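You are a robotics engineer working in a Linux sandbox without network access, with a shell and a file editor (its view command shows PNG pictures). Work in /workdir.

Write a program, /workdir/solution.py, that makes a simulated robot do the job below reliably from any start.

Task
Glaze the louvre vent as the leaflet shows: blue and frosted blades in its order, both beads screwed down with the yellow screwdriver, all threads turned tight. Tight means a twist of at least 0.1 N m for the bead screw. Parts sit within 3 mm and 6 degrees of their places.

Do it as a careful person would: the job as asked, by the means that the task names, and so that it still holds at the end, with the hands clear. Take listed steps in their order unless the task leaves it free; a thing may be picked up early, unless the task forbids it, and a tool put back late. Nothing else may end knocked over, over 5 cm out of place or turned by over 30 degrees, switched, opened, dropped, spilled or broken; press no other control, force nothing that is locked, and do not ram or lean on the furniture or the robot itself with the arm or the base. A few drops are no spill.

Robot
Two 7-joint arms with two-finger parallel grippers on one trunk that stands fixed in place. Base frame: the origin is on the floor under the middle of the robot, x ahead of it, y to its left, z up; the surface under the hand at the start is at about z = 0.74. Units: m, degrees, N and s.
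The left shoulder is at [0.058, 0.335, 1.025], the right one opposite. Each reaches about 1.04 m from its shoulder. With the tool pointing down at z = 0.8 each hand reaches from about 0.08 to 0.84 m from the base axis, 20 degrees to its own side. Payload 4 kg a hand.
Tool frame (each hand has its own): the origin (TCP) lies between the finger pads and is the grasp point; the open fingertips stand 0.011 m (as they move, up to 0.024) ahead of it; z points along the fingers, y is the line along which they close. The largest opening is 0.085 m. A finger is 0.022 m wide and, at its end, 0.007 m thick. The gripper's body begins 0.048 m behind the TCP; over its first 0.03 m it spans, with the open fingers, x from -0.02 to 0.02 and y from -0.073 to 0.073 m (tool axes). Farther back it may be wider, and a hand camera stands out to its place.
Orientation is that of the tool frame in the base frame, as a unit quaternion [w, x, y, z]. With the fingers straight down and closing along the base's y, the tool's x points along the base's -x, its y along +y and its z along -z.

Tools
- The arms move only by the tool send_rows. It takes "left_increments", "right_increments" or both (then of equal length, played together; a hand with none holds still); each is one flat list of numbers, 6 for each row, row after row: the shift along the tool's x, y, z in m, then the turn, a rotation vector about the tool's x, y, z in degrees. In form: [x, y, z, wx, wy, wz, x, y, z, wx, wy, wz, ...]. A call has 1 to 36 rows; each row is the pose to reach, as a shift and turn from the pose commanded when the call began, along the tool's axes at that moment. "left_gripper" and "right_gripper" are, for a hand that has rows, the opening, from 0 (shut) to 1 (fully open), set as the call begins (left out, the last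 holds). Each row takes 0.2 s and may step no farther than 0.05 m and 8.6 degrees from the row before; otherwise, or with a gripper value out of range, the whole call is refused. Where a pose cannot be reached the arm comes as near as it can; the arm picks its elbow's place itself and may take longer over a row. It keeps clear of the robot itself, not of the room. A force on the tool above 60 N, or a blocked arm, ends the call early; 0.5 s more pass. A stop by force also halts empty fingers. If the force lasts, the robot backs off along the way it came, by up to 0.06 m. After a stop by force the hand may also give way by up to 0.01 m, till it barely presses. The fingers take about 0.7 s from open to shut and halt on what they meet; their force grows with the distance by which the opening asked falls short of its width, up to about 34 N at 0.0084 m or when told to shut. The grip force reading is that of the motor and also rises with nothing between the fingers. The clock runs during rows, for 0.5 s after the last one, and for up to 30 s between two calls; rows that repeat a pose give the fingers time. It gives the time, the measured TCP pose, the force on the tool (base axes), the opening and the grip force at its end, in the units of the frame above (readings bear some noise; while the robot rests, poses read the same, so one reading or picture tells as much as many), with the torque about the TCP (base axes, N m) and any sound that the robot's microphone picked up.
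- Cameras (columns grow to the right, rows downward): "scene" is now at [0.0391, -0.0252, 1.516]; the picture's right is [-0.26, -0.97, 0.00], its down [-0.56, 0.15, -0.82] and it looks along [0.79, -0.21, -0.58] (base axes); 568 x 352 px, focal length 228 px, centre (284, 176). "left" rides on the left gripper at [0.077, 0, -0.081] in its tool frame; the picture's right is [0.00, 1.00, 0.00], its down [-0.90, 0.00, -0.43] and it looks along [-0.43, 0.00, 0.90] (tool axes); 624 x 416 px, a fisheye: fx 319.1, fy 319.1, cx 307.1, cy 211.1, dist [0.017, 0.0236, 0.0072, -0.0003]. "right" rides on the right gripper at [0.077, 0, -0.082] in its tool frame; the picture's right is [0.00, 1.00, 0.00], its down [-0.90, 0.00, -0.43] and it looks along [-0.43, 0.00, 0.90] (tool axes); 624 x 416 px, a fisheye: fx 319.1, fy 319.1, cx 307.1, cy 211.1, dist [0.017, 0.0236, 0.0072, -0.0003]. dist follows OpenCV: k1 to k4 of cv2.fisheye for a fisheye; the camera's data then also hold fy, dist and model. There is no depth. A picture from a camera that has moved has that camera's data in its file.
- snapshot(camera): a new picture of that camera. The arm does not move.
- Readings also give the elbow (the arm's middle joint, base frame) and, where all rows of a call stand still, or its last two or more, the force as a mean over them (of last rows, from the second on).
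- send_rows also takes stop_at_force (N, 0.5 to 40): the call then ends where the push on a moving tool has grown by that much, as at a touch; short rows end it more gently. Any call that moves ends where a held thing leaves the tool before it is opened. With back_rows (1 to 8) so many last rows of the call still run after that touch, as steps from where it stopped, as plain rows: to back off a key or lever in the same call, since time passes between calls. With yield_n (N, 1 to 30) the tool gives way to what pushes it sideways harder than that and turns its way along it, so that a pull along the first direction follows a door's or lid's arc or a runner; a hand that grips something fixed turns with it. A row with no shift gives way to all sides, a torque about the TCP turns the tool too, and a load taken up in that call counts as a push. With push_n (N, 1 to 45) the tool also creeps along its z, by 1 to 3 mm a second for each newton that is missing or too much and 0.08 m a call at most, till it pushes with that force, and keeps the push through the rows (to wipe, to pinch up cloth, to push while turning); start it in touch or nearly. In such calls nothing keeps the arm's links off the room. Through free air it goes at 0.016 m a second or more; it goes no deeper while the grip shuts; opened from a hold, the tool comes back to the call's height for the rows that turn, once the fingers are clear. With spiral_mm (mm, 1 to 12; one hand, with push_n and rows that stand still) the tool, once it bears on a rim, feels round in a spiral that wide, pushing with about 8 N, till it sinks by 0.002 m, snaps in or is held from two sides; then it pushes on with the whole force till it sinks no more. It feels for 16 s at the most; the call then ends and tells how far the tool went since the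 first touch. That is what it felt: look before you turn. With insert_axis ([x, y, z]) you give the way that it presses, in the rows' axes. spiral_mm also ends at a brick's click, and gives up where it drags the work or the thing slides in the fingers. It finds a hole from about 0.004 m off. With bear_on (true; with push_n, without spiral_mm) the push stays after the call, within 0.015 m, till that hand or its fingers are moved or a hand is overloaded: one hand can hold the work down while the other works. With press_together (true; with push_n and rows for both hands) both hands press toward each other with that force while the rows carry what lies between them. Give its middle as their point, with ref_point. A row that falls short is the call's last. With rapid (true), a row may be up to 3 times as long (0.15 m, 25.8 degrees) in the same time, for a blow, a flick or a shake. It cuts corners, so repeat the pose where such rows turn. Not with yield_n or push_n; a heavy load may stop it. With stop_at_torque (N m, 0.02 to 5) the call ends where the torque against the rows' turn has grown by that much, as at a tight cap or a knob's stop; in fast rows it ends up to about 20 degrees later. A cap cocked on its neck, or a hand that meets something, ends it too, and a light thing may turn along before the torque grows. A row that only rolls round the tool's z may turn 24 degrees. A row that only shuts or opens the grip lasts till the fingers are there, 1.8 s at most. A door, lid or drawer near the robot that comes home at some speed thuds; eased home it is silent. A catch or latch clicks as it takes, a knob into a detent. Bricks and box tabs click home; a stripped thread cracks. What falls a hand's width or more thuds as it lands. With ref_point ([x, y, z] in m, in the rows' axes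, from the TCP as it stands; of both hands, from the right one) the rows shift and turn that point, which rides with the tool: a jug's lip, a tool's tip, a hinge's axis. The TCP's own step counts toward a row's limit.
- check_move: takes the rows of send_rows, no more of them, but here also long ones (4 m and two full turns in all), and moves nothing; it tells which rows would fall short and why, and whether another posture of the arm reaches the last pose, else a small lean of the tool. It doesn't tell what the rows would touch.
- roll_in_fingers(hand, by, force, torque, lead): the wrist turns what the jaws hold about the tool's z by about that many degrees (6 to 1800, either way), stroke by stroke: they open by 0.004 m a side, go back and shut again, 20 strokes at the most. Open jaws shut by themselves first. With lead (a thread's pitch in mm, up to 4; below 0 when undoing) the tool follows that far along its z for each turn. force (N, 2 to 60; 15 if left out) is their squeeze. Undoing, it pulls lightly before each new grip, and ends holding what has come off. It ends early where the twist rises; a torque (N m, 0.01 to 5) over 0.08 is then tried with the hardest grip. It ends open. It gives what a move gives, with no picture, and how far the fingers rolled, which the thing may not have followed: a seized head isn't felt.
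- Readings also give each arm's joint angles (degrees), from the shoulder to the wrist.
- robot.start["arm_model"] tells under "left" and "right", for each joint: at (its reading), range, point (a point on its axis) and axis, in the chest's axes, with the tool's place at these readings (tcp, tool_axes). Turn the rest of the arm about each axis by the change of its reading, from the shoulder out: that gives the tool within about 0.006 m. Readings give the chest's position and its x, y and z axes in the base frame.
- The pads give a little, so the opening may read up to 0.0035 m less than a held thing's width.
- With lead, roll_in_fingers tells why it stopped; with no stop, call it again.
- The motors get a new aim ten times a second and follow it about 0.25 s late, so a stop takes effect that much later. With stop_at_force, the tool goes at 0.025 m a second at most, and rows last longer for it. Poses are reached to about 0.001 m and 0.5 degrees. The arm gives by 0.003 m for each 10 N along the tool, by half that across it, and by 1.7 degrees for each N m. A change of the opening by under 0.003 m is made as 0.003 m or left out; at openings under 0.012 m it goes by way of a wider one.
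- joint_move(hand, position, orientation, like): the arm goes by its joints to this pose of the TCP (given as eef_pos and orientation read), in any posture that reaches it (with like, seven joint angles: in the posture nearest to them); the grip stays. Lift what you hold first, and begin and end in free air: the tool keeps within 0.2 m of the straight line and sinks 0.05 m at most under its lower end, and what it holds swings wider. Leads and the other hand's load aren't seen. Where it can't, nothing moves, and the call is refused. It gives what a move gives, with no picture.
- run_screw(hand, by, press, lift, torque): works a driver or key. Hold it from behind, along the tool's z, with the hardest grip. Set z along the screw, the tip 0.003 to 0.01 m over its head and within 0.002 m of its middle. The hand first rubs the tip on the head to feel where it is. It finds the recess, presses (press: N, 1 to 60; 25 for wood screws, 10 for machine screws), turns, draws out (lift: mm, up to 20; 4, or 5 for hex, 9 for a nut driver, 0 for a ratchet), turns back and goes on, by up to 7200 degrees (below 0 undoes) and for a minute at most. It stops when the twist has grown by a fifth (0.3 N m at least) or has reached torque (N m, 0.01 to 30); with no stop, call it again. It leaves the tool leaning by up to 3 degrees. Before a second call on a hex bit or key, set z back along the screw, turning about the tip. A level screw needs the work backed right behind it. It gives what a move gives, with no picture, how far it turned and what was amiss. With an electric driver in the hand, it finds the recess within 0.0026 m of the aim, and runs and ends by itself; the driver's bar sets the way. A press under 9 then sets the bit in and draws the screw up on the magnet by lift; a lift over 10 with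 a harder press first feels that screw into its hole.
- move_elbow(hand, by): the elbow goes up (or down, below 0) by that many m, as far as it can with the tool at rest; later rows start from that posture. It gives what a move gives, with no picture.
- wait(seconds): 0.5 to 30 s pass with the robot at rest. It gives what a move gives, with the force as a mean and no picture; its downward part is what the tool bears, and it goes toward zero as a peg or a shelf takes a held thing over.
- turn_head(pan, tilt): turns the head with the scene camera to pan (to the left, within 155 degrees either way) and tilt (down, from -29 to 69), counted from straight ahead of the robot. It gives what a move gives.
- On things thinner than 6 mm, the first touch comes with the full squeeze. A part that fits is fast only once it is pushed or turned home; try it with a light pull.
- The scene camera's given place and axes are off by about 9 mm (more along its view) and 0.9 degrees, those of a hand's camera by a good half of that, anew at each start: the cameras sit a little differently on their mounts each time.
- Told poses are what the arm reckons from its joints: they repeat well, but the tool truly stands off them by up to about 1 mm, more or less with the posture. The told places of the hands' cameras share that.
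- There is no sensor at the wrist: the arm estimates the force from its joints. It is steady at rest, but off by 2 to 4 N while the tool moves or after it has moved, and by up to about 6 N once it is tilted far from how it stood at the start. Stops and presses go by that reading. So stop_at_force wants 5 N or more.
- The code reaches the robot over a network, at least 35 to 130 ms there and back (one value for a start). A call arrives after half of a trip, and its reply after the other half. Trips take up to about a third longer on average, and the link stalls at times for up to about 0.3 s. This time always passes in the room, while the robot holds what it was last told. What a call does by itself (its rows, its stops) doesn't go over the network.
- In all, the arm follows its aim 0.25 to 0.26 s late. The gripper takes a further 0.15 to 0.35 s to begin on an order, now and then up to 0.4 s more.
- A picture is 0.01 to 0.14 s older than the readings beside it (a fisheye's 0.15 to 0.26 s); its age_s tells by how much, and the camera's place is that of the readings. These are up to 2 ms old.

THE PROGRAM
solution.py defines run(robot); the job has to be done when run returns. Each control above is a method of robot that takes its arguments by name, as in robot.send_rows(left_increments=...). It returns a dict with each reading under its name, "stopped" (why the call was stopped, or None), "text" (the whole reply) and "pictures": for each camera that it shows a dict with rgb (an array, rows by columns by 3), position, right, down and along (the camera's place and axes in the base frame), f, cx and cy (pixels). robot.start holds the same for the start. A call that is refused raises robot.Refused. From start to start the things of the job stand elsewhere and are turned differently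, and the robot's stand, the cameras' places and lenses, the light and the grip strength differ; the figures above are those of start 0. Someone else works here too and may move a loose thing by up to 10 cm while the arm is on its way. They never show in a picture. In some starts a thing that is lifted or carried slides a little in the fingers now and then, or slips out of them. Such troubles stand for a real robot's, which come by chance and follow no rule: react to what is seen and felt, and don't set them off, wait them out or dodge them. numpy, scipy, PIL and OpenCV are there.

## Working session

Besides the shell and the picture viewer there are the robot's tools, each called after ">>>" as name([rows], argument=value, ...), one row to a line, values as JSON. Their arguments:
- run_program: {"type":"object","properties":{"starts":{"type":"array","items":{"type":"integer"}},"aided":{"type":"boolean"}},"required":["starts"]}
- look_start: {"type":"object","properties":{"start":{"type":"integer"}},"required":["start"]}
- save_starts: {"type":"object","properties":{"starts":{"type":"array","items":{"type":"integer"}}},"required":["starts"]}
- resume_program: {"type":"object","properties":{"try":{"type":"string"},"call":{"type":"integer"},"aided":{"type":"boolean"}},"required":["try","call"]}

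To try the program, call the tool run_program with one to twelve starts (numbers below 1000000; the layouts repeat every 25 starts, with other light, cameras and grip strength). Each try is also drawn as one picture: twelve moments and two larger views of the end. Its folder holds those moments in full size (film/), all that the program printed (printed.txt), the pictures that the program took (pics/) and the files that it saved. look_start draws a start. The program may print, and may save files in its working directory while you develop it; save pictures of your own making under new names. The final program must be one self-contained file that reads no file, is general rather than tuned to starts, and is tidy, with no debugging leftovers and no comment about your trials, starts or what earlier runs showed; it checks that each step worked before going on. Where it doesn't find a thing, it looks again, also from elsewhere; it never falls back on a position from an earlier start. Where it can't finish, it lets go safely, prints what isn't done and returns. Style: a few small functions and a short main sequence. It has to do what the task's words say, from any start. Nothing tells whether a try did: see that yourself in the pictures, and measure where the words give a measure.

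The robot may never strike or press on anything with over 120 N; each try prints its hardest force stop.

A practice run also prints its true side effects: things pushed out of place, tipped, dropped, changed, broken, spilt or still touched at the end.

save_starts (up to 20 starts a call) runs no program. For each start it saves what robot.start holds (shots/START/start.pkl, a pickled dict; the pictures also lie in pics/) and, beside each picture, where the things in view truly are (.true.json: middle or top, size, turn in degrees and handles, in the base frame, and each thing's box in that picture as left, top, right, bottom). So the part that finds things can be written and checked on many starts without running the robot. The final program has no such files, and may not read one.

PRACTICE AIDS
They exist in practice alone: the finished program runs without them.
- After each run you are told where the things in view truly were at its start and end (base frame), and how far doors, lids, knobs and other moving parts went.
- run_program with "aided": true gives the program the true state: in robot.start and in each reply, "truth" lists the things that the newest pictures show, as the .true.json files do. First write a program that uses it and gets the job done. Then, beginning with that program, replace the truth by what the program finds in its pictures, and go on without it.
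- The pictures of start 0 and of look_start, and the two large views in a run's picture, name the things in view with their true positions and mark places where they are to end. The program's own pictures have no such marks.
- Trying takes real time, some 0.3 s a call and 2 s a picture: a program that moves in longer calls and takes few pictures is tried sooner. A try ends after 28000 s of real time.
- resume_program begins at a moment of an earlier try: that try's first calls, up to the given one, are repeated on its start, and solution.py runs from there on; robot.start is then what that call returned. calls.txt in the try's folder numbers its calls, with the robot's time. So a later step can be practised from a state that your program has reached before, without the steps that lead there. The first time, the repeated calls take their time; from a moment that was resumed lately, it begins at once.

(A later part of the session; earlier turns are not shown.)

```bash
cd /workdir; cat src/c_blades.py src/d_beads.py src/e_screws.py
```

```text
# ---------------------------------------------------------------- blades
# A blade's axes: x along it, y from its top edge to its bottom edge, z through the glass.

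BLADE, BLADE_EDGE, GLASS = rectangle(0, 0, 0.15, 0.07), rectangle(0, 0, 0.15, 0.005), 0.005
PINCH = shift(y=-0.033) @ turn(X, 90) @ slanted(20)  # the tool on a blade's top edge
RACK = shift(-0.025, 0.3, 0.006)
SWAP = shift(-0.09, 0, 0.13)


def slot(number):
    return shift(0, 0.1 - 0.04 * number, -0.0297) @ turn(X, -50)


def blades_in_rack(view, blue):
    """The top edges of that colour. Frosted blades have green edges; blue ones may glare white."""
    for y in np.linspace(-0.09, 0.09, 6):
        edge = view.flatten(RACK @ shift(y=y), np.arange(-0.066, 0.067, 0.002), np.arange(-0.004, 0.0041, 0.001))
        glass = np.percentile(blueness(edge), 15, axis=1).max()
        green = np.median(np.minimum(-redness(edge), edge[..., 1] - edge[..., 2]), axis=1).max()
        note("rack", y, blue, glass, green)
        if glass > -0.3 and (green < 0.06) == blue:
            yield RACK @ shift(y=y)


def find_blade(left, blue):
    for yaw in (0, -20, 20):
        for edge in blades_in_rack(left.look_from(RACK @ gaze(0.25, yaw, lean=3), grip=0.02), blue):
            view = left.look_from(raised(edge, 0.07) @ slanted(20))
            edge, score = fit(view, edge, BLADE_EDGE, (0.03, 0.01, 0, 3), glass_edge)
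            note("edge", score, place(edge), bearing(edge[:, 0]), left.joints)
            if score > 0.4:
                return edge @ shift(z=-0.035) @ turn(X, -90)
    raise Trouble(f"no {'blue' if blue else 'frosted'} blade is in sight")


def fetch_blade(left, right, blue):
    """The left hand draws a blade from the rack and passes it to the right one, which can lean as the slots do."""
    grasp = find_blade(left, blue) @ PINCH
    left.go(raised(grasp, 0.02))
    left.glide(grasp, step=0.01)
    left.take("blade", GLASS)
    right.go(SWAP @ shift(y=-0.06) @ PINCH, grip=0.03)
    left.lift(0.1)
    left.go(SWAP @ turn(X, 180) @ PINCH)
    left.expect("blade", GLASS)
    right.go(SWAP @ PINCH, step=0.02)
    right.take("blade", GLASS)
    right.source = None
    left.grip(0.03)
    left.go(SWAP @ shift(y=0.07) @ turn(X, 180) @ PINCH)


def measure_blade(view, right, held):
    """Corrects the blade's pose in the right hand by how it stands to the frame. Also returns its colour."""
    guess = right.pose @ held @ shift(z=GLASS / 2)
    colour = np.median(view.flatten(guess, np.linspace(-0.05, 0.05, 21), np.linspace(0, 0.015, 4)), axis=(0, 1))
    face, _ = fit(view, guess, BLADE, (0.024, 0.02, 0, 12), edge_of(colour), coarse=0.003, fine=0.001)
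    face, score = fit(view, face, BLADE, (0.0015, 0.0015, 0.007, 0.8), edge_of(colour), coarse=0.0007)
    frame, frame_score = fit(view, np.eye(4), FRAME, (0.004, 0.003, 0.003, 0.6), red_edge, coarse=0.001)
    slid = inv(guess) @ shift(x=-frame[0, 3]) @ face
    note("blade", score, frame_score, place(slid), bearing(slid[:, 0]), place(frame), bearing(frame[:, 0]), colour)
    if score < 0.4 or frame_score < 0.1:
        raise Trouble("the blade and the frame cannot be made out")
    return held @ shift(*place(slid)[:2]) @ turn(Z, bearing(slid[:, 0])), colour


def slide_home(right, seat, held):
    """Pushes the blade down its slots. Returns whether it got to their end."""
    right.glide(seat @ shift(y=-0.08) @ inv(held), step=0.02)
    for _ in range(3):
        right.glide(seat @ shift(y=0.002) @ inv(held), step=0.005, stop_at_force=8)
        short = -place(inv(seat) @ right.pose @ held)[1]
        note("short", short, right.torque, right.joints)
        if not 0.003 < short < 0.055:
            break
    return short <= 0.003


def fit_blade(left, right, again, number, blue):
    if not right.holding:
        fetch_blade(left, right, blue)
    seat, held = slot(number), inv(PINCH)
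    ready = seat @ shift(y=-0.1)
    right.go(ready @ inv(held))
    left.go(shift(*place(ready)) @ gaze(0.2, roll=-60, dip=5), grip=OPEN)
    left.lift_elbow()
    for bias in (0, 0.001, -0.001, 0.002, -0.002):
        right.expect("blade", GLASS)
        held, colour = measure_blade(left.look(), right, held)
        if slide_home(right, shift(x=bias) @ seat, held):
            break
        right.glide(ready @ inv(held), step=0.02, rest=1)
    else:
        raise Trouble(f"blade {number + 1} does not go into its slots")
    right.grip(0.014)
    right.glide(seat @ shift(y=-0.07) @ inv(held), step=0.02)
    top = line((-0.06, -0.035, GLASS / 2), (0.06, -0.035, GLASS / 2), -Y, 0.01)
    seen, score = fit(left.look(), seat, top, (0, 0.015, 0, 0), edge_of(colour))
    note("seated", score, place(inv(seat) @ seen), left.joints)
    if score < 0.3 or norm(place(inv(seat) @ seen)) > 0.004 or (blueness(colour) > 0.25) != blue:
        raise Trouble(f"blade {number + 1} does not sit as the leaflet shows")


# ---------------------------------------------------------------- beads
# A bead's axes: at the middle of its top face, x along it.

BEAD_WIDTH, BORE = 0.028, 0.0032
BEAD_HOLES = hole(-0.11, 0) + hole(0.11, 0) + hole(0, 0, radius=BORE)
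BEAD_IN_HAND = hole(-0.11, 0) + 4 * hole(0, 0, radius=BORE) + [
    sample for y in (-0.014, 0.014) for start, end in ((-0.12, -0.095), (-0.03, 0.06))
    for sample in line((start, y, 0), (end, y, 0), np.sign(y) * Y, 0.01, 0.004)]
BEAD = rectangle(0, 0, 0.3, BEAD_WIDTH) + BEAD_HOLES
CLASP = shift(-0.0625, 0, 0.018) @ slanted(25)  # the tool on a bead
PROBES = sorted(itertools.product((0, -0.0013, 0.0013), repeat=2), key=norm)  # shifts to try where a part sticks


def bead_seat(side, roll=0.0):
    """The bead on its stile, or rolled toward the robot on its near edge."""
    edge = BEAD_WIDTH / 2 * np.sin(np.radians(roll))
    return shift(side * STILE, 0, edge) @ turn(Y, -roll) @ shift(z=BEAD_TOP) @ turn(Z, 90)


def find_bead(right):
    for x, y, lean in ((-0.025, -0.27, 12), (-0.05, -0.35, 25), (0.02, -0.22, 18)):
        view = right.look_from(shift(x, y, BOARD_TOP) @ gaze(0.36, lean=lean), grip=OPEN)
        for lane in np.arange(-0.2, -0.45, -0.06):
            bead = shift(-0.025, lane, -0.046)
            bead, _ = fit(view, bead, BEAD[::3], (0.12, 0.03, 0, 24), red_edge, coarse=0.009, fine=0.003)
            bead, score = fit(view, bead, BEAD, (0.008, 0.003, 0, 1), red_edge)
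            note("bead", lane, score, place(bead), bearing(bead[:, 0]))
            if score > 0.34:
                return bead
    raise Trouble("no bead is in sight")


def pick_bead(right):
    bead = find_bead(right)
    view = right.look_from(raised(bead @ CLASP, 0.07), grip=0.045)
    bead, score = fit(view, bead, BEAD_HOLES, (0.008, 0.008, 0.009, 1.5), coarse=0.0015)
    note("bead near", score, place(bead), bearing(bead[:, 0]), right.joints)
    if score < 0.7:
        raise Trouble("the bead is no longer where it was")
    right.go(raised(bead @ CLASP, 0.025))
    right.glide(bead @ CLASP, step=0.008)
    right.take("bead", BEAD_WIDTH)
    right.lift(0.13)


def measure_bead(right, pose, held, pitches, spans):
    """Brings the bead to pose and corrects how it lies in the hand. Also returns the picture."""
    view = right.look_from(pose @ inv(held))
    right.expect("bead", BEAD_WIDTH)
    guess, jaws = right.pose @ held, shift(*place(CLASP))
    wood = np.median(view.flatten(guess, np.linspace(-0.02, 0.03, 11), [-0.007, 0.007]), axis=(0, 1))
    bead, score = best(fit(view, guess @ jaws @ turn(Y, pitch) @ inv(jaws), BEAD_IN_HAND, spans, edge_of(wood), coarse=0.0015)
                       for pitch in pitches)
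    note("bead held", score, place(inv(guess) @ bead), rotvec(inv(guess) @ bead))
    if score < 0.35:
        raise Trouble("the bead cannot be made out in the hand")
    return inv(right.pose) @ bead, view


def bead_is_seated(right, side):
    view = right.look_from(shift(side * STILE) @ turn(Y, -28) @ gaze(0.24, yaw=90), grip=OPEN)
    seen, score = fit(view, bead_seat(side), BEAD_HOLES, (0.008, 0.008, 0.008, 2), coarse=0.0015)
    off = inv(bead_seat(side)) @ seen
    note("bead seat", side, score, place(off), bearing(off[:, 0]))
    return score > 0.8 and norm(place(off)) < 0.004 and abs(bearing(off[:, 0])) < 1


def fit_bead(left, right, again, side):
    if again and bead_is_seated(right, side):
        return right.park()
    pick_bead(right)
    over_frame = shift(-0.01, 0, 0.12) @ turn(Y, -20) @ turn(Z, 90)
    held, _ = measure_bead(right, over_frame, inv(CLASP), range(-9, 10), (0.015, 0.003, 0.005, 1.5))
    roll = next((r for r in range(0, 30, 2) if norm(right.reach(raised(bead_seat(side, r) @ inv(held), 0.02))) < 0.72), 30)
    held, view = measure_bead(right, shift(-0.05 * side, 0, 0.025) @ bead_seat(side, roll), held, [0], (0.015, 0, 0, 0))
    holes = hole(-STILE, 0) + (hole(STILE, 0, BEAD_TOP, BORE) if side == NEAR else hole(STILE, 0))
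    frame, score = fit(view, np.eye(4), holes, (0.005, 0.005, 0.004, 1.5), coarse=0.001)
    note("holes", score, place(frame), bearing(frame[:, 0]))
    if score < 0.7:
        raise Trouble("the frame's holes cannot be made out")
    for dx, dy in PROBES:
        goal = shift(dx, dy) @ frame @ bead_seat(side, roll) @ inv(held)
        right.go(raised(goal, 0.014), step=0.02)
        right.glide(raised(goal, -0.003), step=0.003, stop_at_force=6)
        note("bead down", roll, place(right.pose) - place(goal), right.torque, right.joints)
        if right.pose[2, 3] < goal[2, 3] + 0.0025:
            break
    else:
        raise Trouble("a bead does not go onto its pins")
    right.rebase(raised(frame, -frame[2, 3]))
    right.grip(0.04)
    right.glide(right.aim @ shift(z=-0.04), step=0.02)
    if not bead_is_seated(right, side):
        raise Trouble("a bead does not lie on its pins")
    right.park()


# ---------------------------------------------------------------- screws
# A screw's axes: at the middle of its head's top, z from its tip to its head.

HEAD_WIDTH = 0.0105
HEAD, SHANK = cylinder(HEAD_WIDTH / 2, 0, -0.004), cylinder(0.0023, -0.004, -SCREW_LENGTH)
STANDING, LYING = shift(z=SCREW_LENGTH), shift(0.009, 0, 0.006) @ turn(Y, 78)
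STANDING_GRIP = shift(-0.0015, 0, -0.0075) @ slanted(38) @ shift(*-FINGER_CORNER)
LYING_GRIP = shift(0.0036, 0, -0.0064) @ slanted(78) @ shift(*-FINGER_CORNER)
UPRIGHT = turn(X, -90)  # a screw or the driver in an upright plane
FIXTURES = [(shift(-0.025, 0, BOARD_TOP), 0.165, 0.42), (shift(z=BEAD_TOP), 0.11, 0.164),  # top, half sizes
            (shift(-0.141, -0.355, -0.052), 0.015, 0.04), (shift(-0.116, -0.246, -0.056), 0.005, 0.054),
            (shift(0.061, -0.246, -0.056), 0.005, 0.054), (shift(-0.025, 0.3, -0.04), 0.09, 0.11)]


def screw_seat(side, proud=0.008):
    return shift(side * STILE, 0, BEAD_TOP + proud)


def stands(screw):
    return screw[2, 2] > 0.7


def brass_spots(view, middle, grain=0.0007):
    """Where the picture shows brass things of a screw's size, other than in the beads."""
    steps = np.arange(-0.2, 0.2, grain)
    mask = np.uint8(brass(view.flatten(middle, steps, steps), grain) > 0.35)
    mask = cv2.morphologyEx(cv2.morphologyEx(mask, cv2.MORPH_OPEN, np.ones((3, 3))), cv2.MORPH_CLOSE, np.ones((7, 7)))
    _, _, sizes, centres = cv2.connectedComponentsWithStats(mask)
    beads = view.project([place(screw_seat(side)) for side in (FAR, NEAR)])
    for size, centre in zip(sizes * grain, centres * grain + steps[0]):
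        spot = carry(middle, [*centre, 0])
        if 4e-5 < size[4] * grain < 3e-4 and size[2:4].max() < 0.035 and norm(beads - view.project(spot), axis=1).min() > 20:
            yield spot


def loose_screws(right):
    """Searches the board and the table round it, and looks at each screw from two sides."""
    for x, y in ((-0.13, -0.13), (-0.11, -0.38), (-0.14, -0.26), (0.03, -0.3), (-0.1, -0.52), (-0.14, 0.08), (0.03, -0.48),
                 (-0.23, -0.3), (-0.23, -0.05), (0.1, -0.24), (-0.1, -0.7), (-0.16, 0.22)):
        middle = shift(x, y, BOARD_TOP + 0.008)
        for spot in brass_spots(right.look_from(middle @ gaze(0.22, lean=8), grip=OPEN), middle):
            views = [right.look_from(shift(*spot) @ gaze(0.21, roll=roll, lean=8)) for roll in (-18, 18)]
            ways = [STANDING] + [turn(Z, yaw) @ LYING for yaw in range(0, 360, 10)]
            fits = [locate(views, shift(*spot[:2], floor), [HEAD, SHANK], ways, 0.02) for floor in (BOARD_TOP, TABLE_TOP)]
            screw, score = best(fits)
            note("screw", spot, [round(float(f[1]), 2) for f in fits], place(screw), screw[:3, 2])
            if score > 0.25:
                yield screw


def find_screw(right, side):
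    """A loose screw. For the far bead, one that stands is best."""
    lying = None
    for screw in loose_screws(right):
        if side == NEAR or stands(screw):
            return screw
        lying = screw
    if lying is None:
        raise Trouble("no screw is in sight")
    return lying


def close_up(view, plane, parts, turns):
    """Locates a screw from above, where its head may glare white."""
    return best(locate([view], plane, parts, turns, 0.006, feature) for feature in (brass, glare))


def clearance(tool, boxes):
    """How far the slightly open fingers stay from the boxes."""
    fingers = [(x, side * y, z) for x in np.linspace(-0.011, 0.011, 5) for side in (-1, 1)
               for y, z in ((0.011, 0.024), (0.018, 0.024), (0.02, 0.012), (0.022, 0), (0.028, -0.015))]
    local = [(carry(inv(top) @ tool, fingers), half) for top, *half in boxes]
    return min(np.maximum((np.abs(points[:, :2]) - half).max(axis=1), points[:, 2]).min() for points, half in local)


def pick_screw(right, screw, boxes):
    """Lifts the screw by its head. Returns the tool's pose on it."""
    grip, rest, yaws = (STANDING_GRIP, STANDING, [0]) if stands(screw) else (LYING_GRIP, LYING, range(-9, 10, 3))
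    if stands(screw):
        ways = [screw @ turn(Z, yaw) for yaw in sorted(range(-90, 91, 15), key=abs)]
        screw = max(ways, key=lambda way: min(clearance(way @ grip, boxes), 0.003, 0.71 - norm(right.reach(way @ grip))))
    else:
        right.settle(right.standoff(screw @ grip))
    view = right.look_from(raised(screw @ grip, 0.1), raised(screw @ grip, 0.035), grip=0.022)
    screw, score = close_up(view, screw @ inv(rest), [HEAD, SHANK], [turn(Z, yaw) @ rest for yaw in yaws])
    note("screw near", score, place(screw), bearing(screw[:, 0]), clearance(screw @ grip, boxes), right.joints)
    if score < 0.25:
        raise Trouble("the screw is no longer where it was")
    right.go(raised(screw @ grip, 0.02))
    right.glide(screw @ grip, step=0.004, stop_at_force=5)
    right.take("screw", HEAD_WIDTH)
    right.lift(0.055 - screw[2, 3])
    return grip


def side_view(left, side):
    """The left camera's picture, and the upright plane through the screw's hole that faces it."""
    view, mouth = left.look(), screw_seat(side, 0)
    return view, mouth @ turn(Z, bearing(place(mouth) - place(view.pose)) - 90) @ turn(X, 90)


def watch(left, side, yaw=0):
    """Looks at a screw's hole from the left, and from yaw degrees nearer the robot. The wrist follows only so far."""
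    eye = screw_seat(side, 0) @ turn(Z, yaw) @ shift(-0.0044, 0.1876, 0.1012) @ turn(Z, min(15 - yaw, 0))
    left.go(eye @ turn(X, -70) @ slanted(25) @ shift(-0.077, 0, 0.081), grip=0.03, rest=1)
    return side_view(left, side)


def find_head(view, plane):
    """The top of the head of the screw in the hole, in the plane's axes; None if there is none."""
    head, score = locate([view], plane @ shift(y=0.006), [HEAD], [UPRIGHT], 0.006, hidden=[cylinder(0.003, 0.02, -0.02)], grain=0.0002)
    note("head", score, place(inv(plane) @ head)) if score < 0.4 else None
    return place(inv(plane) @ head) if score > 0.15 else None


def screw_is_in(left, side):
    head = find_head(*watch(left, side))
    note("screw in", head)
    left.park()
    return head is not None and abs(head[0]) < 0.004 and head[1] < 0.0115


def aim_screw(left, right, side, hover, grip):
    """The held screw's pose with its tip at the hole: the right camera lines it up along the bead, the left one across."""
    view = right.look_from(shift(x=-0.035) @ hover @ grip)
    right.expect("screw", HEAD_WIDTH)
    mouth, score = fit(view, screw_seat(side, 0), hole(0, 0, radius=BORE), (0.006, 0.006, 0, 0), coarse=0.001)
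    head, head_score = close_up(view, right.pose @ inv(grip), [HEAD], [np.eye(4)])
    along = mouth[1, 3] - head[1, 3] + (right.pose @ inv(grip))[1, 3]
    note("aim right", score, place(mouth), head_score, place(inv(right.pose @ inv(grip)) @ head), right.joints)
    right.go(shift(y=along) @ hover @ grip, step=0.02)
    view, plane = watch(left, side)
    mouth, mouth_score = fit(view, screw_seat(side, 0), hole(0, 0, radius=BORE), (0.005, 0, 0.003, 0), coarse=0.001)
    tip, tip_score = locate([view], plane @ shift(y=0.008), [cylinder(0.0023, 0.008, 0)], [UPRIGHT], 0.007,
                            hidden=[cylinder(0.006, 0.02, 0.008)], grain=0.0002)
    note("aim left", mouth_score, place(mouth), tip_score, place(tip), left.joints)
    if min(score, mouth_score) < 0.35 or min(head_score, tip_score) < 0.15:
        raise Trouble("the screw and its hole cannot be made out")
    return shift(*(place(mouth) - place(tip)) * [1, 0, 1]) @ right.pose


def insert_screw(left, right, side, grip):
    hover = screw_seat(side, SCREW_LENGTH + 0.008) @ turn(Z, 10)
    if grip is LYING_GRIP:
        right.rise()
        right.settle(raised(hover @ grip, 0.1))
    if right.pose[1, 3] < -0.18:
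        right.go(shift(-0.02, -0.18, 0.02) @ hover @ grip)  # round the open blades, where a screw would be lost
    right.go(shift(-0.035, 0, 0.02) @ hover @ grip)
    mouth = aim_screw(left, right, side, hover, grip)
    for dx, dy in PROBES:
        right.go(shift(dx, dy, 0.004) @ mouth)
        right.glide(shift(dx, dy, -0.008) @ mouth, step=0.002, stop_at_force=5)
        note("screw down", place(right.pose) - place(mouth), right.gap)
        if right.pose[2, 3] < mouth[2, 3] - 0.005:
            break
    else:
        raise Trouble("the screw does not go into its hole")
    right.grip(0.02)
    right.go(raised(right.pose, 0.05), step=0.02)
    if not screw_is_in(left, side):
        raise Trouble("the screw does not stand in its hole")
    if grip is LYING_GRIP:
        right.withdraw()


def fit_screw(left, right, again, side):
    """A screw that lies can be stood up only at the near bead; from there it can be moved on."""
    if again and screw_is_in(left, side):
        return
    if not (again and side == FAR and screw_is_in(left, NEAR)):
        boxes = FIXTURES + [(find_driver(right) @ shift(0.02, 0, 0.016), 0.055, 0.017)]
        grip = pick_screw(right, find_screw(right, side), boxes)
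        if side == NEAR or grip is STANDING_GRIP:
            return insert_screw(left, right, side, grip)
        insert_screw(left, right, NEAR, grip)
    insert_screw(left, right, FAR, pick_screw(right, screw_seat(NEAR), [(shift(z=BEAD_TOP), 0.11, 0.164)]))
```

```bash
cd /workdir; cat src/f_driver.py src/g_main.py src/t_noblades.py src/dev_wrap.py
```

```text
# ---------------------------------------------------------------- screwdriver
# Its axes: in the thick of the handle, x toward the tip.

DRIVER_LENGTH, HANDLE_WIDTH = 0.169, 0.0335
YELLOW_PARTS = [carry(turn(Y, 90), np.vstack(rings)) for rings in (
    (cylinder(0.016, -0.018, -0.026), cylinder(0.009, -0.034, -0.034)), (cylinder(0.012, 0.044, 0.067),))]
POINT = np.vstack([cylinder(0.0006, 0, 0), cylinder(0.0025, 0.0036, 0.012)])
DRIVER_GRIP = shift(z=0.011) @ turn(Z, 180) @ DOWN
HOLD = place(inv(DRIVER_GRIP))  # where the jaws meet the handle's axis, from the TCP
STROKE = 46.5  # to either side: a quarter turn and the play of the cross
STAGES = np.linspace(STROKE, -STROKE, 4)
RECESS, PRESS, TIGHT = 0.0025, 0.0045, 0.25


def yellow(image, grain):
    shade = yellowness(image)
    return np.nan_to_num(np.clip((shade - np.nanmedian(shade) - 0.1) / 0.4, 0, 1))


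def find_driver(right):
    for x, y in ((-0.03, -0.36), (-0.13, -0.25), (-0.1, -0.55), (0.1, -0.45), (0, 0), (-0.15, 0), (-0.1, -0.75)):
        middle = shift(x, y, ground(x, y) + 0.015)
        view = right.look_from(middle @ gaze(0.3, lean=10), grip=OPEN)
        driver, score = locate([view], middle, YELLOW_PARTS, [turn(Z, yaw) for yaw in range(0, 360, 4)], 0.14,
                               yellow, grain=0.001, rim=0.004)
        note("driver", score, place(driver), bearing(driver[:, 0]))
        if score > 0.42:
            return raised(driver, ground(*driver[:2, 3]) - ground(x, y))
    raise Trouble("the screwdriver is nowhere in sight")


class Driver:
    """The screwdriver in the right hand."""

    def __init__(self, right):
        self.right, self.home, self.tip = right, None, None

    def pick(self):
        """Takes the handle from above. The place where it first lay is its home."""
        right, driver = self.right, find_driver(self.right)
        right.settle(right.standoff(driver @ DRIVER_GRIP))
        view = right.look_from(raised(driver @ DRIVER_GRIP, 0.09), grip=0.06)
        driver, score = locate([view], driver, YELLOW_PARTS, [turn(Z, yaw) for yaw in range(-6, 7)], 0.025,
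                               yellow, grain=0.0005, rim=0.003)
        note("driver near", score, place(driver), bearing(driver[:, 0]), right.joints)
        if score < 0.3:
            raise Trouble("the screwdriver is no longer where it was")
        right.go(raised(driver @ DRIVER_GRIP, 0.035))
        right.glide(driver @ DRIVER_GRIP, step=0.005, stop_at_force=8)
        self.home = driver if self.home is None else self.home
        right.take("screwdriver", HANDLE_WIDTH)
        self.track(np.array([-DRIVER_LENGTH, 0, 0.023]))
        right.lift(0.08)

    def track(self, tip):
        """Notes where the tip now is in the hand, and so how the hand must stand to lay the driver back."""
        self.tip, lean = tip, spin(np.degrees(np.cross(-X, (tip - HOLD) / norm(tip - HOLD))))
        self.right.source = self.home @ shift(DRIVER_LENGTH) @ turn(Z, 180) @ DOWN @ inv(shift(*tip) @ lean)

    def stand_up(self):
        upright = shift(-0.02, -0.27, 0.23) @ turn(Z, 10) @ slanted(90)
        self.right.roll_joint(0)
        self.right.go(upright)
        self.right.settle(upright)
        note("upright", self.right.joints)


class Bit:
    """The driver's tip over one screw. The handle creeps in the jaws, so a Kalman filter keeps track of the
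    tip in the hand, of the screw's head, and of the extra offset that the arm has at the end of a stroke."""

    def __init__(self, left, driver, side):
        self.left, self.right, self.driver, self.side = left, driver.right, driver, side
        self.state = np.r_[driver.tip, place(screw_seat(side)), 0, 0, 0]
        self.doubt = np.diag(np.square([4, 8, 8, 2, 1.5, 2, 1, 1, 1]) * 1e-6)
        self.heading = bearing(self.state[3:6] - self.right.shoulder)
        self.angle, self.idle = STROKE, np.zeros(len(STAGES) - 1)

    def head(self, angle):
        return self.state[3:6] - self.state[6:] * (STROKE - angle) / (2 * STROKE)

    def pose(self, angle, height, press=0.0):
        """The tool's pose with the driver upright and its tip at that height over the head. Under a press
        the arm gives upward and forward, which is allowed for."""
        shaft = carry(slanted(90), self.state[:3] - HOLD)
        tool = turn(Z, self.heading + angle) @ spin(np.degrees(np.cross(shaft / norm(shaft), -Z))) @ slanted(90)
        give = carry(turn(Z, self.heading), carry(turn(Z, angle), X) * 0.32 + X * 0.2) + Z
        return shift(*self.head(angle) + height * Z - press * give) @ tool @ shift(*-self.state[:3])

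    def swing(self, end, height, press=0.0, first=(), rest=0):
        angles = np.linspace(self.angle, end, int(abs(end - self.angle) / 8) + 2)[1:]
        stopped = self.right.send([*first, *(self.pose(angle, height, press) for angle in [*angles, *[end] * rest])])
        self.angle = end
        if stopped:
            raise Trouble(stopped)

    def observe(self, view, plane, reach=0.005):
        """Takes in how the tip stands to the head in a picture. Returns the height of the head."""
        self.right.expect("screwdriver", HANDLE_WIDTH, 0.005)
        head, tool, eye = find_head(view, plane), self.right.pose, place(inv(plane) @ view.pose)
        if head is None:
            raise Trouble("the screw is not in its hole")
        ways = np.array([plane[:3, 0], Z - plane[:3, 2] * eye[1] / eye[2]])
        rows = np.hstack([ways @ tool[:3, :3], -ways, ways * (STROKE - self.angle) / (2 * STROKE)])
        guess = plane @ shift(*head[:2] + rows @ self.state + ways @ place(tool))
        tip, score = locate([view], guess, [POINT], [UPRIGHT], reach, lambda image, _: -image[..., 0], grain=0.0002)
        note("see", int(self.angle), score, np.round(head[:2] * 1000, 1), np.round(place(inv(guess) @ tip)[:2] * 1000, 1), np.round(self.state * 1000, 1), np.round((carry(tool, self.state[:3]) - self.head(self.angle)) * 1000, 1))
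        if score < 0.15:
            raise Trouble("the screwdriver's tip cannot be made out")
        gain = self.doubt @ rows.T @ inv(rows @ self.doubt @ rows.T + np.diag([0.0004, 0.001]) ** 2)
        self.state += gain @ place(inv(guess) @ tip)[:2]
        self.doubt -= gain @ rows @ self.doubt
        self.driver.track(self.state[:3].copy())
        return head[1]

    def line_up(self, height, reach):
        """Looks at the tip from two sides, at the start of a stroke."""
        self.right.go(self.pose(STROKE, height))
        for yaw in (35 * self.side, 0):
            self.observe(*watch(self.left, self.side, yaw), reach)

    def twist(self):
        """The mean of what the arm feels and of what its lag tells, in N m."""
        lag = rotvec(self.right.pose @ inv(self.right.aim))[2]
        note("  twist", (self.right.torque[2] + lag / 1.7) / 2, self.right.torque[2], lag, np.round((carry(self.right.pose, self.state[:3]) - self.head(self.angle)) * 1000, 1), self.right.gap)
        return (self.right.torque[2] + lag / 1.7) / 2

    def tare(self):
        """A stroke through the air shows what the arm reads without a load."""
        self.right.aim = self.right.pose
        for stage, end in enumerate(STAGES[1:]):
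            self.swing(end, 0.005)
            self.idle[stage] = self.twist()

    def stroke(self):
        """Sets the tip into the head, turns and draws it out. Returns "tight", "astray" or None."""
        self.right.aim, outcome = self.right.pose, None
        setting = [self.pose(STROKE, *depth) for depth in ((0.002,), (0,), (-RECESS,), (-RECESS, PRESS))]
        for stage, end in enumerate(STAGES[1:]):
            self.swing(end, -RECESS, PRESS, first=[] if stage else setting)
            twist = self.twist() - self.idle[stage]
            if norm((carry(self.right.pose, self.state[:3]) - self.head(end))[:2]) > 0.003:
                outcome = "astray"
            elif twist > TIGHT:
                self.swing(end - 7.5, -RECESS, PRESS)
                outcome = "tight" if self.twist() - self.idle[stage] > TIGHT else None
            else:
                self.idle[stage] += 0.3 * twist
            if outcome:
                break
        if outcome == "tight":
            self.swing(self.angle + 4, -RECESS, rest=2)
        self.swing(self.angle, 0.004, first=[self.pose(self.angle, -RECESS)], rest=1)
        self.doubt += np.diag(np.square([0.5, 1, 1, 0.15, 0.15, 0.25, 0.1, 0.1, 0.1]) * 1e-6)
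        note("stroke", outcome, self.idle)
        return outcome


def tighten_screw(left, right, again, side, driver):
    """Turns one screw tight, while the left camera watches."""
    if not right.holding:
        driver.pick()
        driver.stand_up()
    bit, outcome = Bit(left, driver, side), None
    right.go(bit.pose(0, 0.05))
    right.lift_elbow()
    bit.line_up(0.016, 0.012)
    bit.line_up(0.005, 0.005)
    bit.tare()
    for _ in range(32):
        if bit.observe(*side_view(left, side)) < 0.0052 and outcome == "tight":
            break
        bit.swing(STROKE, 0.004, rest=1)
        if outcome == "astray":
            bit.line_up(0.004, 0.005)
        else:
            bit.observe(*side_view(left, side))
        outcome = bit.stroke()
    else:
        raise Trouble("the screw does not come tight")
    note("tight", right.joints, left.joints)
    left.park()
    right.go(bit.pose(0, 0.05))


def return_driver(left, right, again, driver):
    for _ in range(3):
        right.withdraw()
        off = inv(driver.home) @ find_driver(right)
        note("driver back", place(off), bearing(off[:, 0]))
        if norm(place(off)) < 0.025 and abs(bearing(off[:, 0])) < 15:
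            return right.park()
        driver.pick()
    raise Trouble("the screwdriver does not stay in its place")


# ---------------------------------------------------------------- the job

def survey(left, right, again):
    """Finds the frame, checks both hand cameras against it and returns the leaflet's order."""
    left.settle(inv(left.origin) @ shift(0.56, 0.2, 1.04) @ slanted(30))
    right.settle(inv(right.origin) @ shift(0.56, -0.22, 1.06) @ slanted(35))
    right.rebase(find_frame(right, inv(right.origin) @ shift(0.72, 0, TABLE_HEIGHT - TABLE_TOP)))
    left.rebase(inv(left.origin) @ right.origin)
    left.park()
    calibrate(right)
    order = read_leaflet(right)
    right.park()
    calibrate(left)
    left.park()
    return order


def persist(left, right, name, step, *details):
    """Does one step; after any trouble it clears the hands away and starts the step afresh."""
    for attempt in range(6):
        try:
            if attempt and step is not survey:
                left.withdraw()
                right.withdraw()
            return step(left, right, attempt > 0, *details)
        except (Trouble, right.robot.Refused) as trouble:
            print(f"{name}: {str(trouble)[:70]}")
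            note("TROUBLE", name, trouble)
    raise Trouble(name)


def run(robot):
    left, right = Arm(robot, "left"), Arm(robot, "right")
    order = persist(left, right, "survey", survey)
    for number, blue in enumerate(order):
        persist(left, right, f"blade {number + 1}", fit_blade, number, blue)
    left.park()
    right.park()
    driver, sides = Driver(right), ((FAR, "far"), (NEAR, "near"))
    for side, name in sides:
        persist(left, right, f"{name} bead", fit_bead, side)
    for side, name in sides:
        persist(left, right, f"{name} screw", fit_screw, side)
    for side, name in sides:
        persist(left, right, f"tightening the {name} screw", tighten_screw, side, driver)
    persist(left, right, "putting the screwdriver back", return_driver, driver)


# ---------------------------------------------------------------- the job

def survey(left, right, again):
    """Finds the frame, checks both hand cameras against it and returns the leaflet's order."""
    left.settle(inv(left.origin) @ shift(0.56, 0.2, 1.04) @ slanted(30))
    right.settle(inv(right.origin) @ shift(0.56, -0.22, 1.06) @ slanted(35))
    right.rebase(find_frame(right, inv(right.origin) @ shift(0.72, 0, TABLE_HEIGHT - TABLE_TOP)))
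    left.rebase(inv(left.origin) @ right.origin)
    left.park()
    calibrate(right)
    order = read_leaflet(right)
    right.park()
    calibrate(left)
    left.park()
    return order


def persist(left, right, name, step, *details):
    """Does one step; after any trouble it clears the hands away and starts the step afresh."""
    for attempt in range(6):
        try:
            if attempt and step is not survey:
                left.withdraw()
                right.withdraw()
            return step(left, right, attempt > 0, *details)
        except (Trouble, right.robot.Refused) as trouble:
            print(f"{name}: {str(trouble)[:70]}")
            note("TROUBLE", name, trouble)
    raise Trouble(name)


def run(robot):
    left, right = Arm(robot, "left"), Arm(robot, "right")
    order = persist(left, right, "survey", survey)
    for number, blue in enumerate(order[:0]):
        persist(left, right, f"blade {number + 1}", fit_blade, number, blue)
    left.park()
    right.park()
    driver, sides = Driver(right), ((FAR, "far"), (NEAR, "near"))
    for side, name in sides:
        persist(left, right, f"{name} bead", fit_bead, side)
    for side, name in sides:
        persist(left, right, f"{name} screw", fit_screw, side)
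    for side, name in sides:
        persist(left, right, f"tightening the {name} screw", tighten_screw, side, driver)
    persist(left, right, "putting the screwdriver back", return_driver, driver)




# ---- development wrapper
import pickle, os, glob, time as _time
np.set_printoptions(precision=4, suppress=True, linewidth=220)
_LOG = open('notes.txt', 'w')
_STATE = {'t': 0}
def note(*a):
    print(f"[{_STATE['t']:.0f}|{_STATE.get('n', 0)}]", *[round(float(x), 4) if isinstance(x, (float, np.floating)) else x for x in a], file=_LOG, flush=True)
class Recorder:
    """Records replies; with REPLAY = (folder, calls) it first replays that many of an earlier try."""
    def __init__(s, robot):
        s._r, s.Refused, s.n, s.old, s.out = robot, robot.Refused, 0, [], open('record.pkl', 'wb')
        if REPLAY:
            f = open(f'/workdir/runs/{REPLAY[0]}/record.pkl', 'rb')
            s.old = [pickle.load(f) for _ in range(REPLAY[1] + 1)]
        s.start = s._keep('start', {}, s._unpack(s.old[0][2]) if s.old else robot.start)
    def _unpack(s, r):
        if isinstance(r, str): return r
        return {**r, 'pictures': {k: {**c, 'rgb': cv2.imdecode(c['rgb'], 1)} for k, c in (r.get('pictures') or {}).items()}}
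    def _keep(s, name, kw, r):
        small = r if isinstance(r, str) else {**r, 'pictures': {k: {**c, 'rgb': cv2.imencode('.png', c['rgb'])[1]} for k, c in (r.get('pictures') or {}).items()}}
        pickle.dump((name, kw, small), s.out); s.out.flush()
        if isinstance(r, str):
            note('REFUSED', name, r[:200]); raise s.Refused(r)
        _STATE['t'] = r.get('time', _STATE['t']); _STATE['n'] = s.n
        odd = [(k, str(r[k])[:160]) for k in r if not any(w in k for w in ('_', 'joint', 'chest', 'head pan', 'time', 'text', 'pictures', 'taken', 'truth', 'stopped'))]
        if odd: note('EXTRA', odd)
        if r.get('stopped'): note('STOP', r['stopped'][:110])
        return r
    def __getattr__(s, name):
        def call(**kw):
            s.n += 1
            if s.n < len(s.old):
                assert s.old[s.n][0] == name, (s.n, s.old[s.n][0], name)
                return s._keep(name, s.old[s.n][1], s._unpack(s.old[s.n][2]))
            try: r = getattr(s._r, name)(**kw)
            except s.Refused as e: r = str(e)
            return s._keep(name, kw, r)
        return call
_run = run
def run(robot):
    t = _time.time(); note('wall', _time.strftime('%H:%M:%S'))
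    try: _run(Recorder(robot))
    except Exception as e:
        import traceback; note(traceback.format_exc()); print('EXC', repr(e)[:100])
    finally: note('end', 'wall', _time.strftime('%H:%M:%S'), 'cpu', _time.process_time())
```

```bash
cd /workdir; for s in 18 13 4 9 11 1 22 7; do echo == $s; head -1 runs/022_start$s/notes.txt; tail -1 runs/022_start$s/notes.txt; grep -E "TROUBLE|MISS|REFUSED|GAP" runs/022_start$s/notes.txt | cut -c1-200; echo "strokes: $(grep -c 'stroke ' runs/022_start$s/notes.txt) astray: $(grep -c 'stroke astray' runs/022_start$s/notes.txt) tight: $(grep -c 'stroke tight' runs/022_start$s/notes.txt)"; done; cat dev/lib.py dev/last.py dev/calls.py; cat build.sh
```

```text
== 18
[0|0] wall 03:16:56
[948|610] end wall 03:55:35 cpu 47.7642
strokes: 36 astray: 2 tight: 2
== 13
[0|0] wall 03:17:30
[1402|935] end wall 04:08:48 cpu 52.6633
[446|275] REFUSED joint_move it found no way there; nothing moved
[865|566] TROUBLE tightening the far screw the screw does not come tight
[934|586] TROUBLE tightening the far screw stopped in row 15 (right hand): the held thing left the tool; the commanded pose is now the measured one
[965|601] TROUBLE tightening the far screw stopped in row 6 (right hand): the held thing left the tool; the commanded pose is now the measured one
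[1363|913] TROUBLE tightening the far screw the screw does not come tight
[1372|916] REFUSED joint_move it found no way there; nothing moved
[1378|919] REFUSED joint_move it found no way there; nothing moved
[1382|922] MISS right [-0.0822 -0.0178 -0.0248] [  23.7532    2.0038 -132.6829] [ -27.4   73.  -129.2   73.7  -87.3 -117.6  175.2]
[1382|923] MISS right [-0.0815 -0.0179 -0.0246] [  23.5406    2.5968 -132.1332] [ -27.4   73.  -129.    73.9  -87.4 -117.6  175.5]
[1383|924] MISS right [-0.0813 -0.0166 -0.0245] [  23.5406    2.5968 -132.1332] [ -27.4   72.9 -129.    74.1  -87.5 -117.6  175.3]
[1383|924] TROUBLE tightening the far screw the right hand cannot reach its place
[1387|927] REFUSED joint_move it found no way there; nothing moved
[1397|930] REFUSED joint_move it found no way there; nothing moved
[1400|933] MISS right [-0.0859 -0.0187 -0.0269] [  23.7575    3.9023 -132.5741] [ -26.7   72.7 -128.1   73.5  -86.3 -117.5  175.3]
[1401|934] MISS right [-0.0851 -0.0183 -0.0257] [  23.7172    3.905  -132.2145] [ -26.9   72.7 -128.2   73.9  -86.6 -117.4  175.5]
[1402|935] MISS right [-0.0848 -0.017  -0.026 ] [  23.7172    3.905  -132.2145] [ -26.9   72.7 -128.2   74.1  -86.7 -117.5  175.2]
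[1402|935] TROUBLE tightening the far screw the right hand cannot reach its place
strokes: 64 astray: 21 tight: 21
== 4
[0|0] wall 03:17:31
[438|272] end wall 03:29:09 cpu 46.668
[348|212] TROUBLE near bead a bead does not lie on its pins
[368|224] TROUBLE near bead no bead is in sight
[385|236] TROUBLE near bead no bead is in sight
[403|248] TROUBLE near bead no bead is in sight
[421|260] TROUBLE near bead no bead is in sight
[438|272] TROUBLE near bead no bead is in sight
strokes: 0 astray: 0 tight: 0
== 9
[0|0] wall 03:16:56
[1104|680] end wall 03:59:43 cpu 51.9573
[338|200] TROUBLE near bead the bead is no longer where it was
strokes: 40 astray: 8 tight: 2
== 11
[0|0] wall 03:17:30
[943|608] end wall 03:57:35 cpu 46.7116
strokes: 38 astray: 1 tight: 2
== 1
[0|0] wall 03:16:57
[1187|713] end wall 04:00:23 cpu 52.2149
[302|182] TROUBLE far bead stopped in row 5 (right hand): the held thing left the tool; the commanded pose is now the measured one
[353|216] TROUBLE near bead stopped in row 6 (right hand): the held thing left the tool; the commanded pose is now the measured one
[498|310] REFUSED joint_move it found no way there; nothing moved
[878|547] TROUBLE tightening the near screw the screwdriver's tip cannot be made out
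strokes: 39 astray: 4 tight: 2
== 22
[0|0] wall 03:16:54
[1096|715] end wall 03:59:49 cpu 60.9206
[347|224] TROUBLE near bead a bead does not go onto its pins
[414|266] TROUBLE near bead a bead does not go onto its pins
[544|354] REFUSED joint_move it found no way there; nothing moved
strokes: 38 astray: 4 tight: 2
== 7
[0|0] wall 03:17:28
[1068|699] end wall 03:59:15 cpu 53.9078
[369|232] TROUBLE near bead a bead does not go onto its pins
[493|317] REFUSED joint_move it found no way there; nothing moved
strokes: 35 astray: 14 tight: 2
import sys, pickle, json, time; sys.path.insert(0,'/workdir/dev')
from geo import truth, board, start, save
import glob, os
for f in sorted(glob.glob('/workdir/src/[a-g]_*.py')): exec(compile(open(f).read(), f, 'exec'))
np.set_printoptions(precision=4, suppress=True, linewidth=220)
def note(*a): print(*[round(float(x), 4) if isinstance(x, (float, np.floating)) else x for x in a])
def show(im): return np.clip(np.exp(np.nan_to_num(im)) - 10, 0, 255).astype(np.uint8)
def record(run):
    f = open(f'/workdir/runs/{run}/record.pkl', 'rb'); out = []
    while True:
        try: n, kw, r = pickle.load(f)
        except EOFError: return out
        if not isinstance(r, str):
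            for c in (r.get('pictures') or {}).values(): c['rgb'] = cv2.imdecode(c['rgb'], 1)
        out.append((n, kw, r))
class Done(BaseException): pass
class Replay:
    Refused = RuntimeError
    def __init__(s, run): s.rec = record(run); s.n = 0; s.start = s.rec[0][2]
    def __getattr__(s, name):
        def call(**kw):
            s.n += 1
            if s.n >= len(s.rec) or s.rec[s.n][0] != name: raise Done((s.n, name))
            if isinstance(s.rec[s.n][2], str): raise RuntimeError(s.rec[s.n][2])
            return s.rec[s.n][2]
        return call
def tile(ims, n, name='/workdir/pics/b.png'):
    h = max(i.shape[0] for i in ims); w = max(i.shape[1] for i in ims)
    ims = [np.pad(i, ((0, h - i.shape[0]), (0, w - i.shape[1]), (0, 0))) for i in ims]
    while len(ims) % n: ims.append(ims[0] * 0)
    save(name, np.vstack([np.hstack(ims[i:i + n]) for i in range(0, len(ims), n)]))
exec(open('/workdir/dev/lib.py').read())
ims=[]
for a in sys.argv[2:]:
    run,idx=a.split(':'); rec=record(run); pics=[(i,p) for i,x in enumerate(rec) if not isinstance(x[2],str) and x[0]=='snapshot' for p in x[2]['pictures'].values()]
    for k in idx.split(','):
        k=int(k); i,p=pics[k] if k<0 else [q for q in pics if q[0]<=k][-1]
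        im=p['rgb'].copy(); cv2.putText(im,f'{run} {i}',(3,14),0,0.5,(255,0,0)); ims.append(im)
tile(ims,int(sys.argv[1]))
exec(open('/workdir/dev/lib.py').read())
rec=record(sys.argv[1]); side=sys.argv[4] if len(sys.argv)>4 else 'right'
for i in range(int(sys.argv[2]),min(len(rec),int(sys.argv[3]))):
    n,kw,r=rec[i]
    if isinstance(r,str): print(i,n,'REFUSED'); continue
    if n=='snapshot': print(i,n,kw); continue
    print(i,n,round(r['time'],1),[k[:7]+':'+str(len(v)//6 if 'incre' in k else v) for k,v in kw.items() if k not in('position','orientation','like')],r[side+'_eef_pos'],r[side+'_finger_gap'],np.round(r[side+'_joint angles']).astype(int),r[side+'_contact_force'],(r['stopped'] or '')[:60], r.get('heard',''))
#!/bin/bash
# usage: build.sh "REPLAY value" parts...
r=$1; shift; cd /workdir/src; { cat "$@"; echo "REPLAY = $r"; cat dev_wrap.py; } > ../solution.py; python -m py_compile ../solution.py
```

```bash
cd /workdir; awk '/upright/{f=1} f' runs/022_start13/notes.txt | awk '/TROUBLE/{exit} {print}' | grep -v "see \|head " | cut -c1-130 | awk 'NR>50' | head -120
```

```text
[653|403]   twist 0.1962 0.25 0.2419 [ 0.9 -0.4 -3.6] 0.0323
[654|404]   twist 0.0593 0.05 0.1166 [ 1.3 -0.7 -3.8] 0.0323
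[656|405]   twist 0.197 0.44 -0.0782 [-0.2 -1.6 -3.9] 0.0323
[657|406] stroke None [0.1245 0.1185 0.1792]
[664|410]   twist 0.1412 0.28 0.0041 [ 1.1  0.1 -6.6] 0.0317
[665|411]   twist 0.197 0.33 0.1087 [ 0.8 -0.5 -6.6] 0.0317
[667|412]   twist 0.2655 0.4 0.2227 [ 0.2 -0.2 -6. ] 0.0317
[668|413] stroke None [0.1295 0.142  0.2051]
[674|417]   twist 0.1282 0.23 0.0447 [ 0.  -1.7 -4. ] 0.0317
[676|418]   twist 0.1732 0.31 0.0618 [-0.1 -1.8 -4.3] 0.0317
[678|419]   twist 0.2439 0.46 0.0474 [-1.8 -1.3 -5. ] 0.032
[679|420] stroke None [0.1291 0.1514 0.2167]
[685|424]   twist 0.0215 0.16 -0.1989 [ 1.6 -0.6 -4.4] 0.032
[687|425]   twist 0.0184 0.15 -0.1924 [ 0.7 -1.8 -4.6] 0.032
[689|426]   twist 0.2435 0.46 0.0459 [-2.3 -1.2 -4.7] 0.032
[690|427] stroke None [0.0968 0.1115 0.2248]
[697|431]   twist 0.1966 0.42 -0.0457 [ 1.9  0.9 -1.6] 0.032
[698|432]   twist 0.2355 0.45 0.0357 [ 1.6 -0.1 -2. ] 0.032
[701|433]   twist 0.194 0.41 -0.0373 [-2.3  0.5 -4.6] 0.032
[702|434] stroke None [0.1267 0.1487 0.2155]
[709|438]   twist 0.2135 0.3 0.216 [ 1.3  0.6 -1.1] 0.032
[710|439]   twist 0.0034 0.06 -0.0905 [-0.3 -1.1 -3. ] 0.032
[712|440]   twist 0.136 0.35 -0.1327 [-2.5  1.4 -2.5] 0.032
[714|441] stroke None [0.1528 0.1051 0.1917]
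[720|445]   twist 0.1196 0.19 0.0836 [-4.  -0.9 -6.8] 0.0317
[721|446] stroke astray [0.1528 0.1051 0.1917]
[729|454]   twist 0.2737 0.35 0.3357 [ 0.3 -1.8 -4.5] 0.0317
[730|455]   twist 0.3363 0.34 0.5656 [-1.6 -2.6 -4.9] 0.0317
[732|456] stroke astray [0.1891 0.1051 0.1917]
[740|464]   twist 0.2155 0.25 0.3079 [ 1.2 -0.2 -2.4] 0.0317
[741|465]   twist 0.1798 0.32 0.0674 [ 0.6 -1.4 -3.9] 0.0317
[743|466]   twist 0.2325 0.22 0.4165 [-2.3 -0.6 -4.5] 0.0317
[744|467] stroke None [0.197  0.1275 0.2039]
[750|471]   twist -0.035 0.07 -0.238 [ 0.8 -0.2 -2.9] 0.032
[751|472]   twist 0.0034 0.11 -0.1754 [ 1.1 -1.  -3.1] 0.032
[753|473]   twist 0.4077 0.63 0.3151 [-2.  -0.2 -3.5] 0.0317
[754|474] stroke None [0.1274 0.0903 0.265 ]
[760|478]   twist 0.871 1.05 1.1766 [-0.2  0.4 -3.1] 0.032
[761|479]   twist 0.8032 0.77 1.4217 [-0.2  0.2 -3.4] 0.032
[763|481] stroke tight [0.1274 0.0903 0.265 ]
[767|485]   twist 0.1847 0.17 0.339 [ 1.5  0.6 -1.9] 0.0317
[769|486]   twist 0.3032 0.21 0.6738 [ 0.9  2.3 -2.1] 0.0317
[770|487]   twist 0.4379 0.52 0.6049 [-1.3  5.4 -4.8] 0.0317
[772|488] stroke astray [0.1446 0.1542 0.265 ]
[781|496]   twist 0.1195 0.22 0.0324 [ 1.  -0.1 -3.2] 0.0317
[782|497]   twist 1.0979 1.36 1.4209 [-1.2 -0.1 -3.1] 0.032
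[783|498]   twist 1.2779 1.59 1.6419 [-2.1  0.4 -3.3] 0.032
[786|500] stroke tight [0.1371 0.1542 0.265 ]
[791|504]   twist -0.0015 0.02 -0.0391 [ 0.4  0.5 -1.4] 0.032
[792|505]   twist 0.2795 0.38 0.3041 [ 0.2 -0.  -2.5] 0.032
[794|506]   twist 0.9859 1.0 1.6522 [-1.6  2.7 -3. ] 0.0337
[795|507] stroke astray [0.0955 0.1917 0.265 ]
[804|515]   twist 1.1443 1.36 1.5787 [-2.3 -0.1 -3.4] 0.0337
[805|516]   twist 0.5961 0.57 1.0576 [-2.7 -0.7 -3.4] 0.034
[809|518] stroke tight [0.0955 0.1917 0.265 ]
[813|522]   twist 0.1721 0.27 0.1262 [ 0.2 -0.7 -3.2] 0.0327
[814|523]   twist 1.0146 1.26 1.3077 [-1.7 -0.8 -3.5] 0.03
[815|524]   twist 0.7242 0.9 0.9323 [-2.2 -0.8 -3.9] 0.0307
[817|526] stroke tight [0.1185 0.1917 0.265 ]
[822|530]   twist 0.1047 0.24 -0.0521 [ 1.4 -0.4 -1.8] 0.029
[824|531]   twist 0.0834 0.21 -0.0733 [ 1.3 -1.7 -2.7] 0.029
[825|532]   twist 1.238 1.29 2.0163 [ 0.4  0.3 -3.2] 0.03
[826|533]   twist 1.2761 1.46 1.8567 [ 0.5  0.1 -3.3] 0.0317
[829|535] stroke tight [0.1143 0.1592 0.265 ]
[835|539]   twist 0.6448 0.8 0.8322 [ 1.6 -1.6 -2.9] 0.0353
[836|540]   twist 0.5926 0.39 1.352 [ 0.7 -1.2 -3. ] 0.0353
[838|542] stroke tight [0.1143 0.1592 0.265 ]
[842|546]   twist 0.0716 0.09 0.0905 [ 3.5 -2.5 -3.9] 0.0333
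[843|547] stroke astray [0.1143 0.1592 0.265 ]
[851|555]   twist 0.0562 0.08 0.0549 [ 1.6 -1.4 -2.7] 0.0337
[852|556]   twist 0.7134 0.79 1.0825 [-0.3 -1.5 -3.4] 0.0353
[853|557]   twist 0.5606 0.72 0.6819 [-0.7 -2.3 -3.6] 0.0356
[856|559] stroke tight [0.0969 0.1592 0.265 ]
[861|563]   twist 0.1315 0.12 0.243 [ 1.3 -0.6 -2.7] 0.037
[862|564]   twist 0.2143 0.26 0.2867 [-0.4 -2.4 -3.7] 0.037
[864|565]   twist 0.9479 1.23 1.1318 [-1.6  4.8 -4.7] 0.0356
[865|566] stroke astray [0.1073 0.1758 0.265 ]
```

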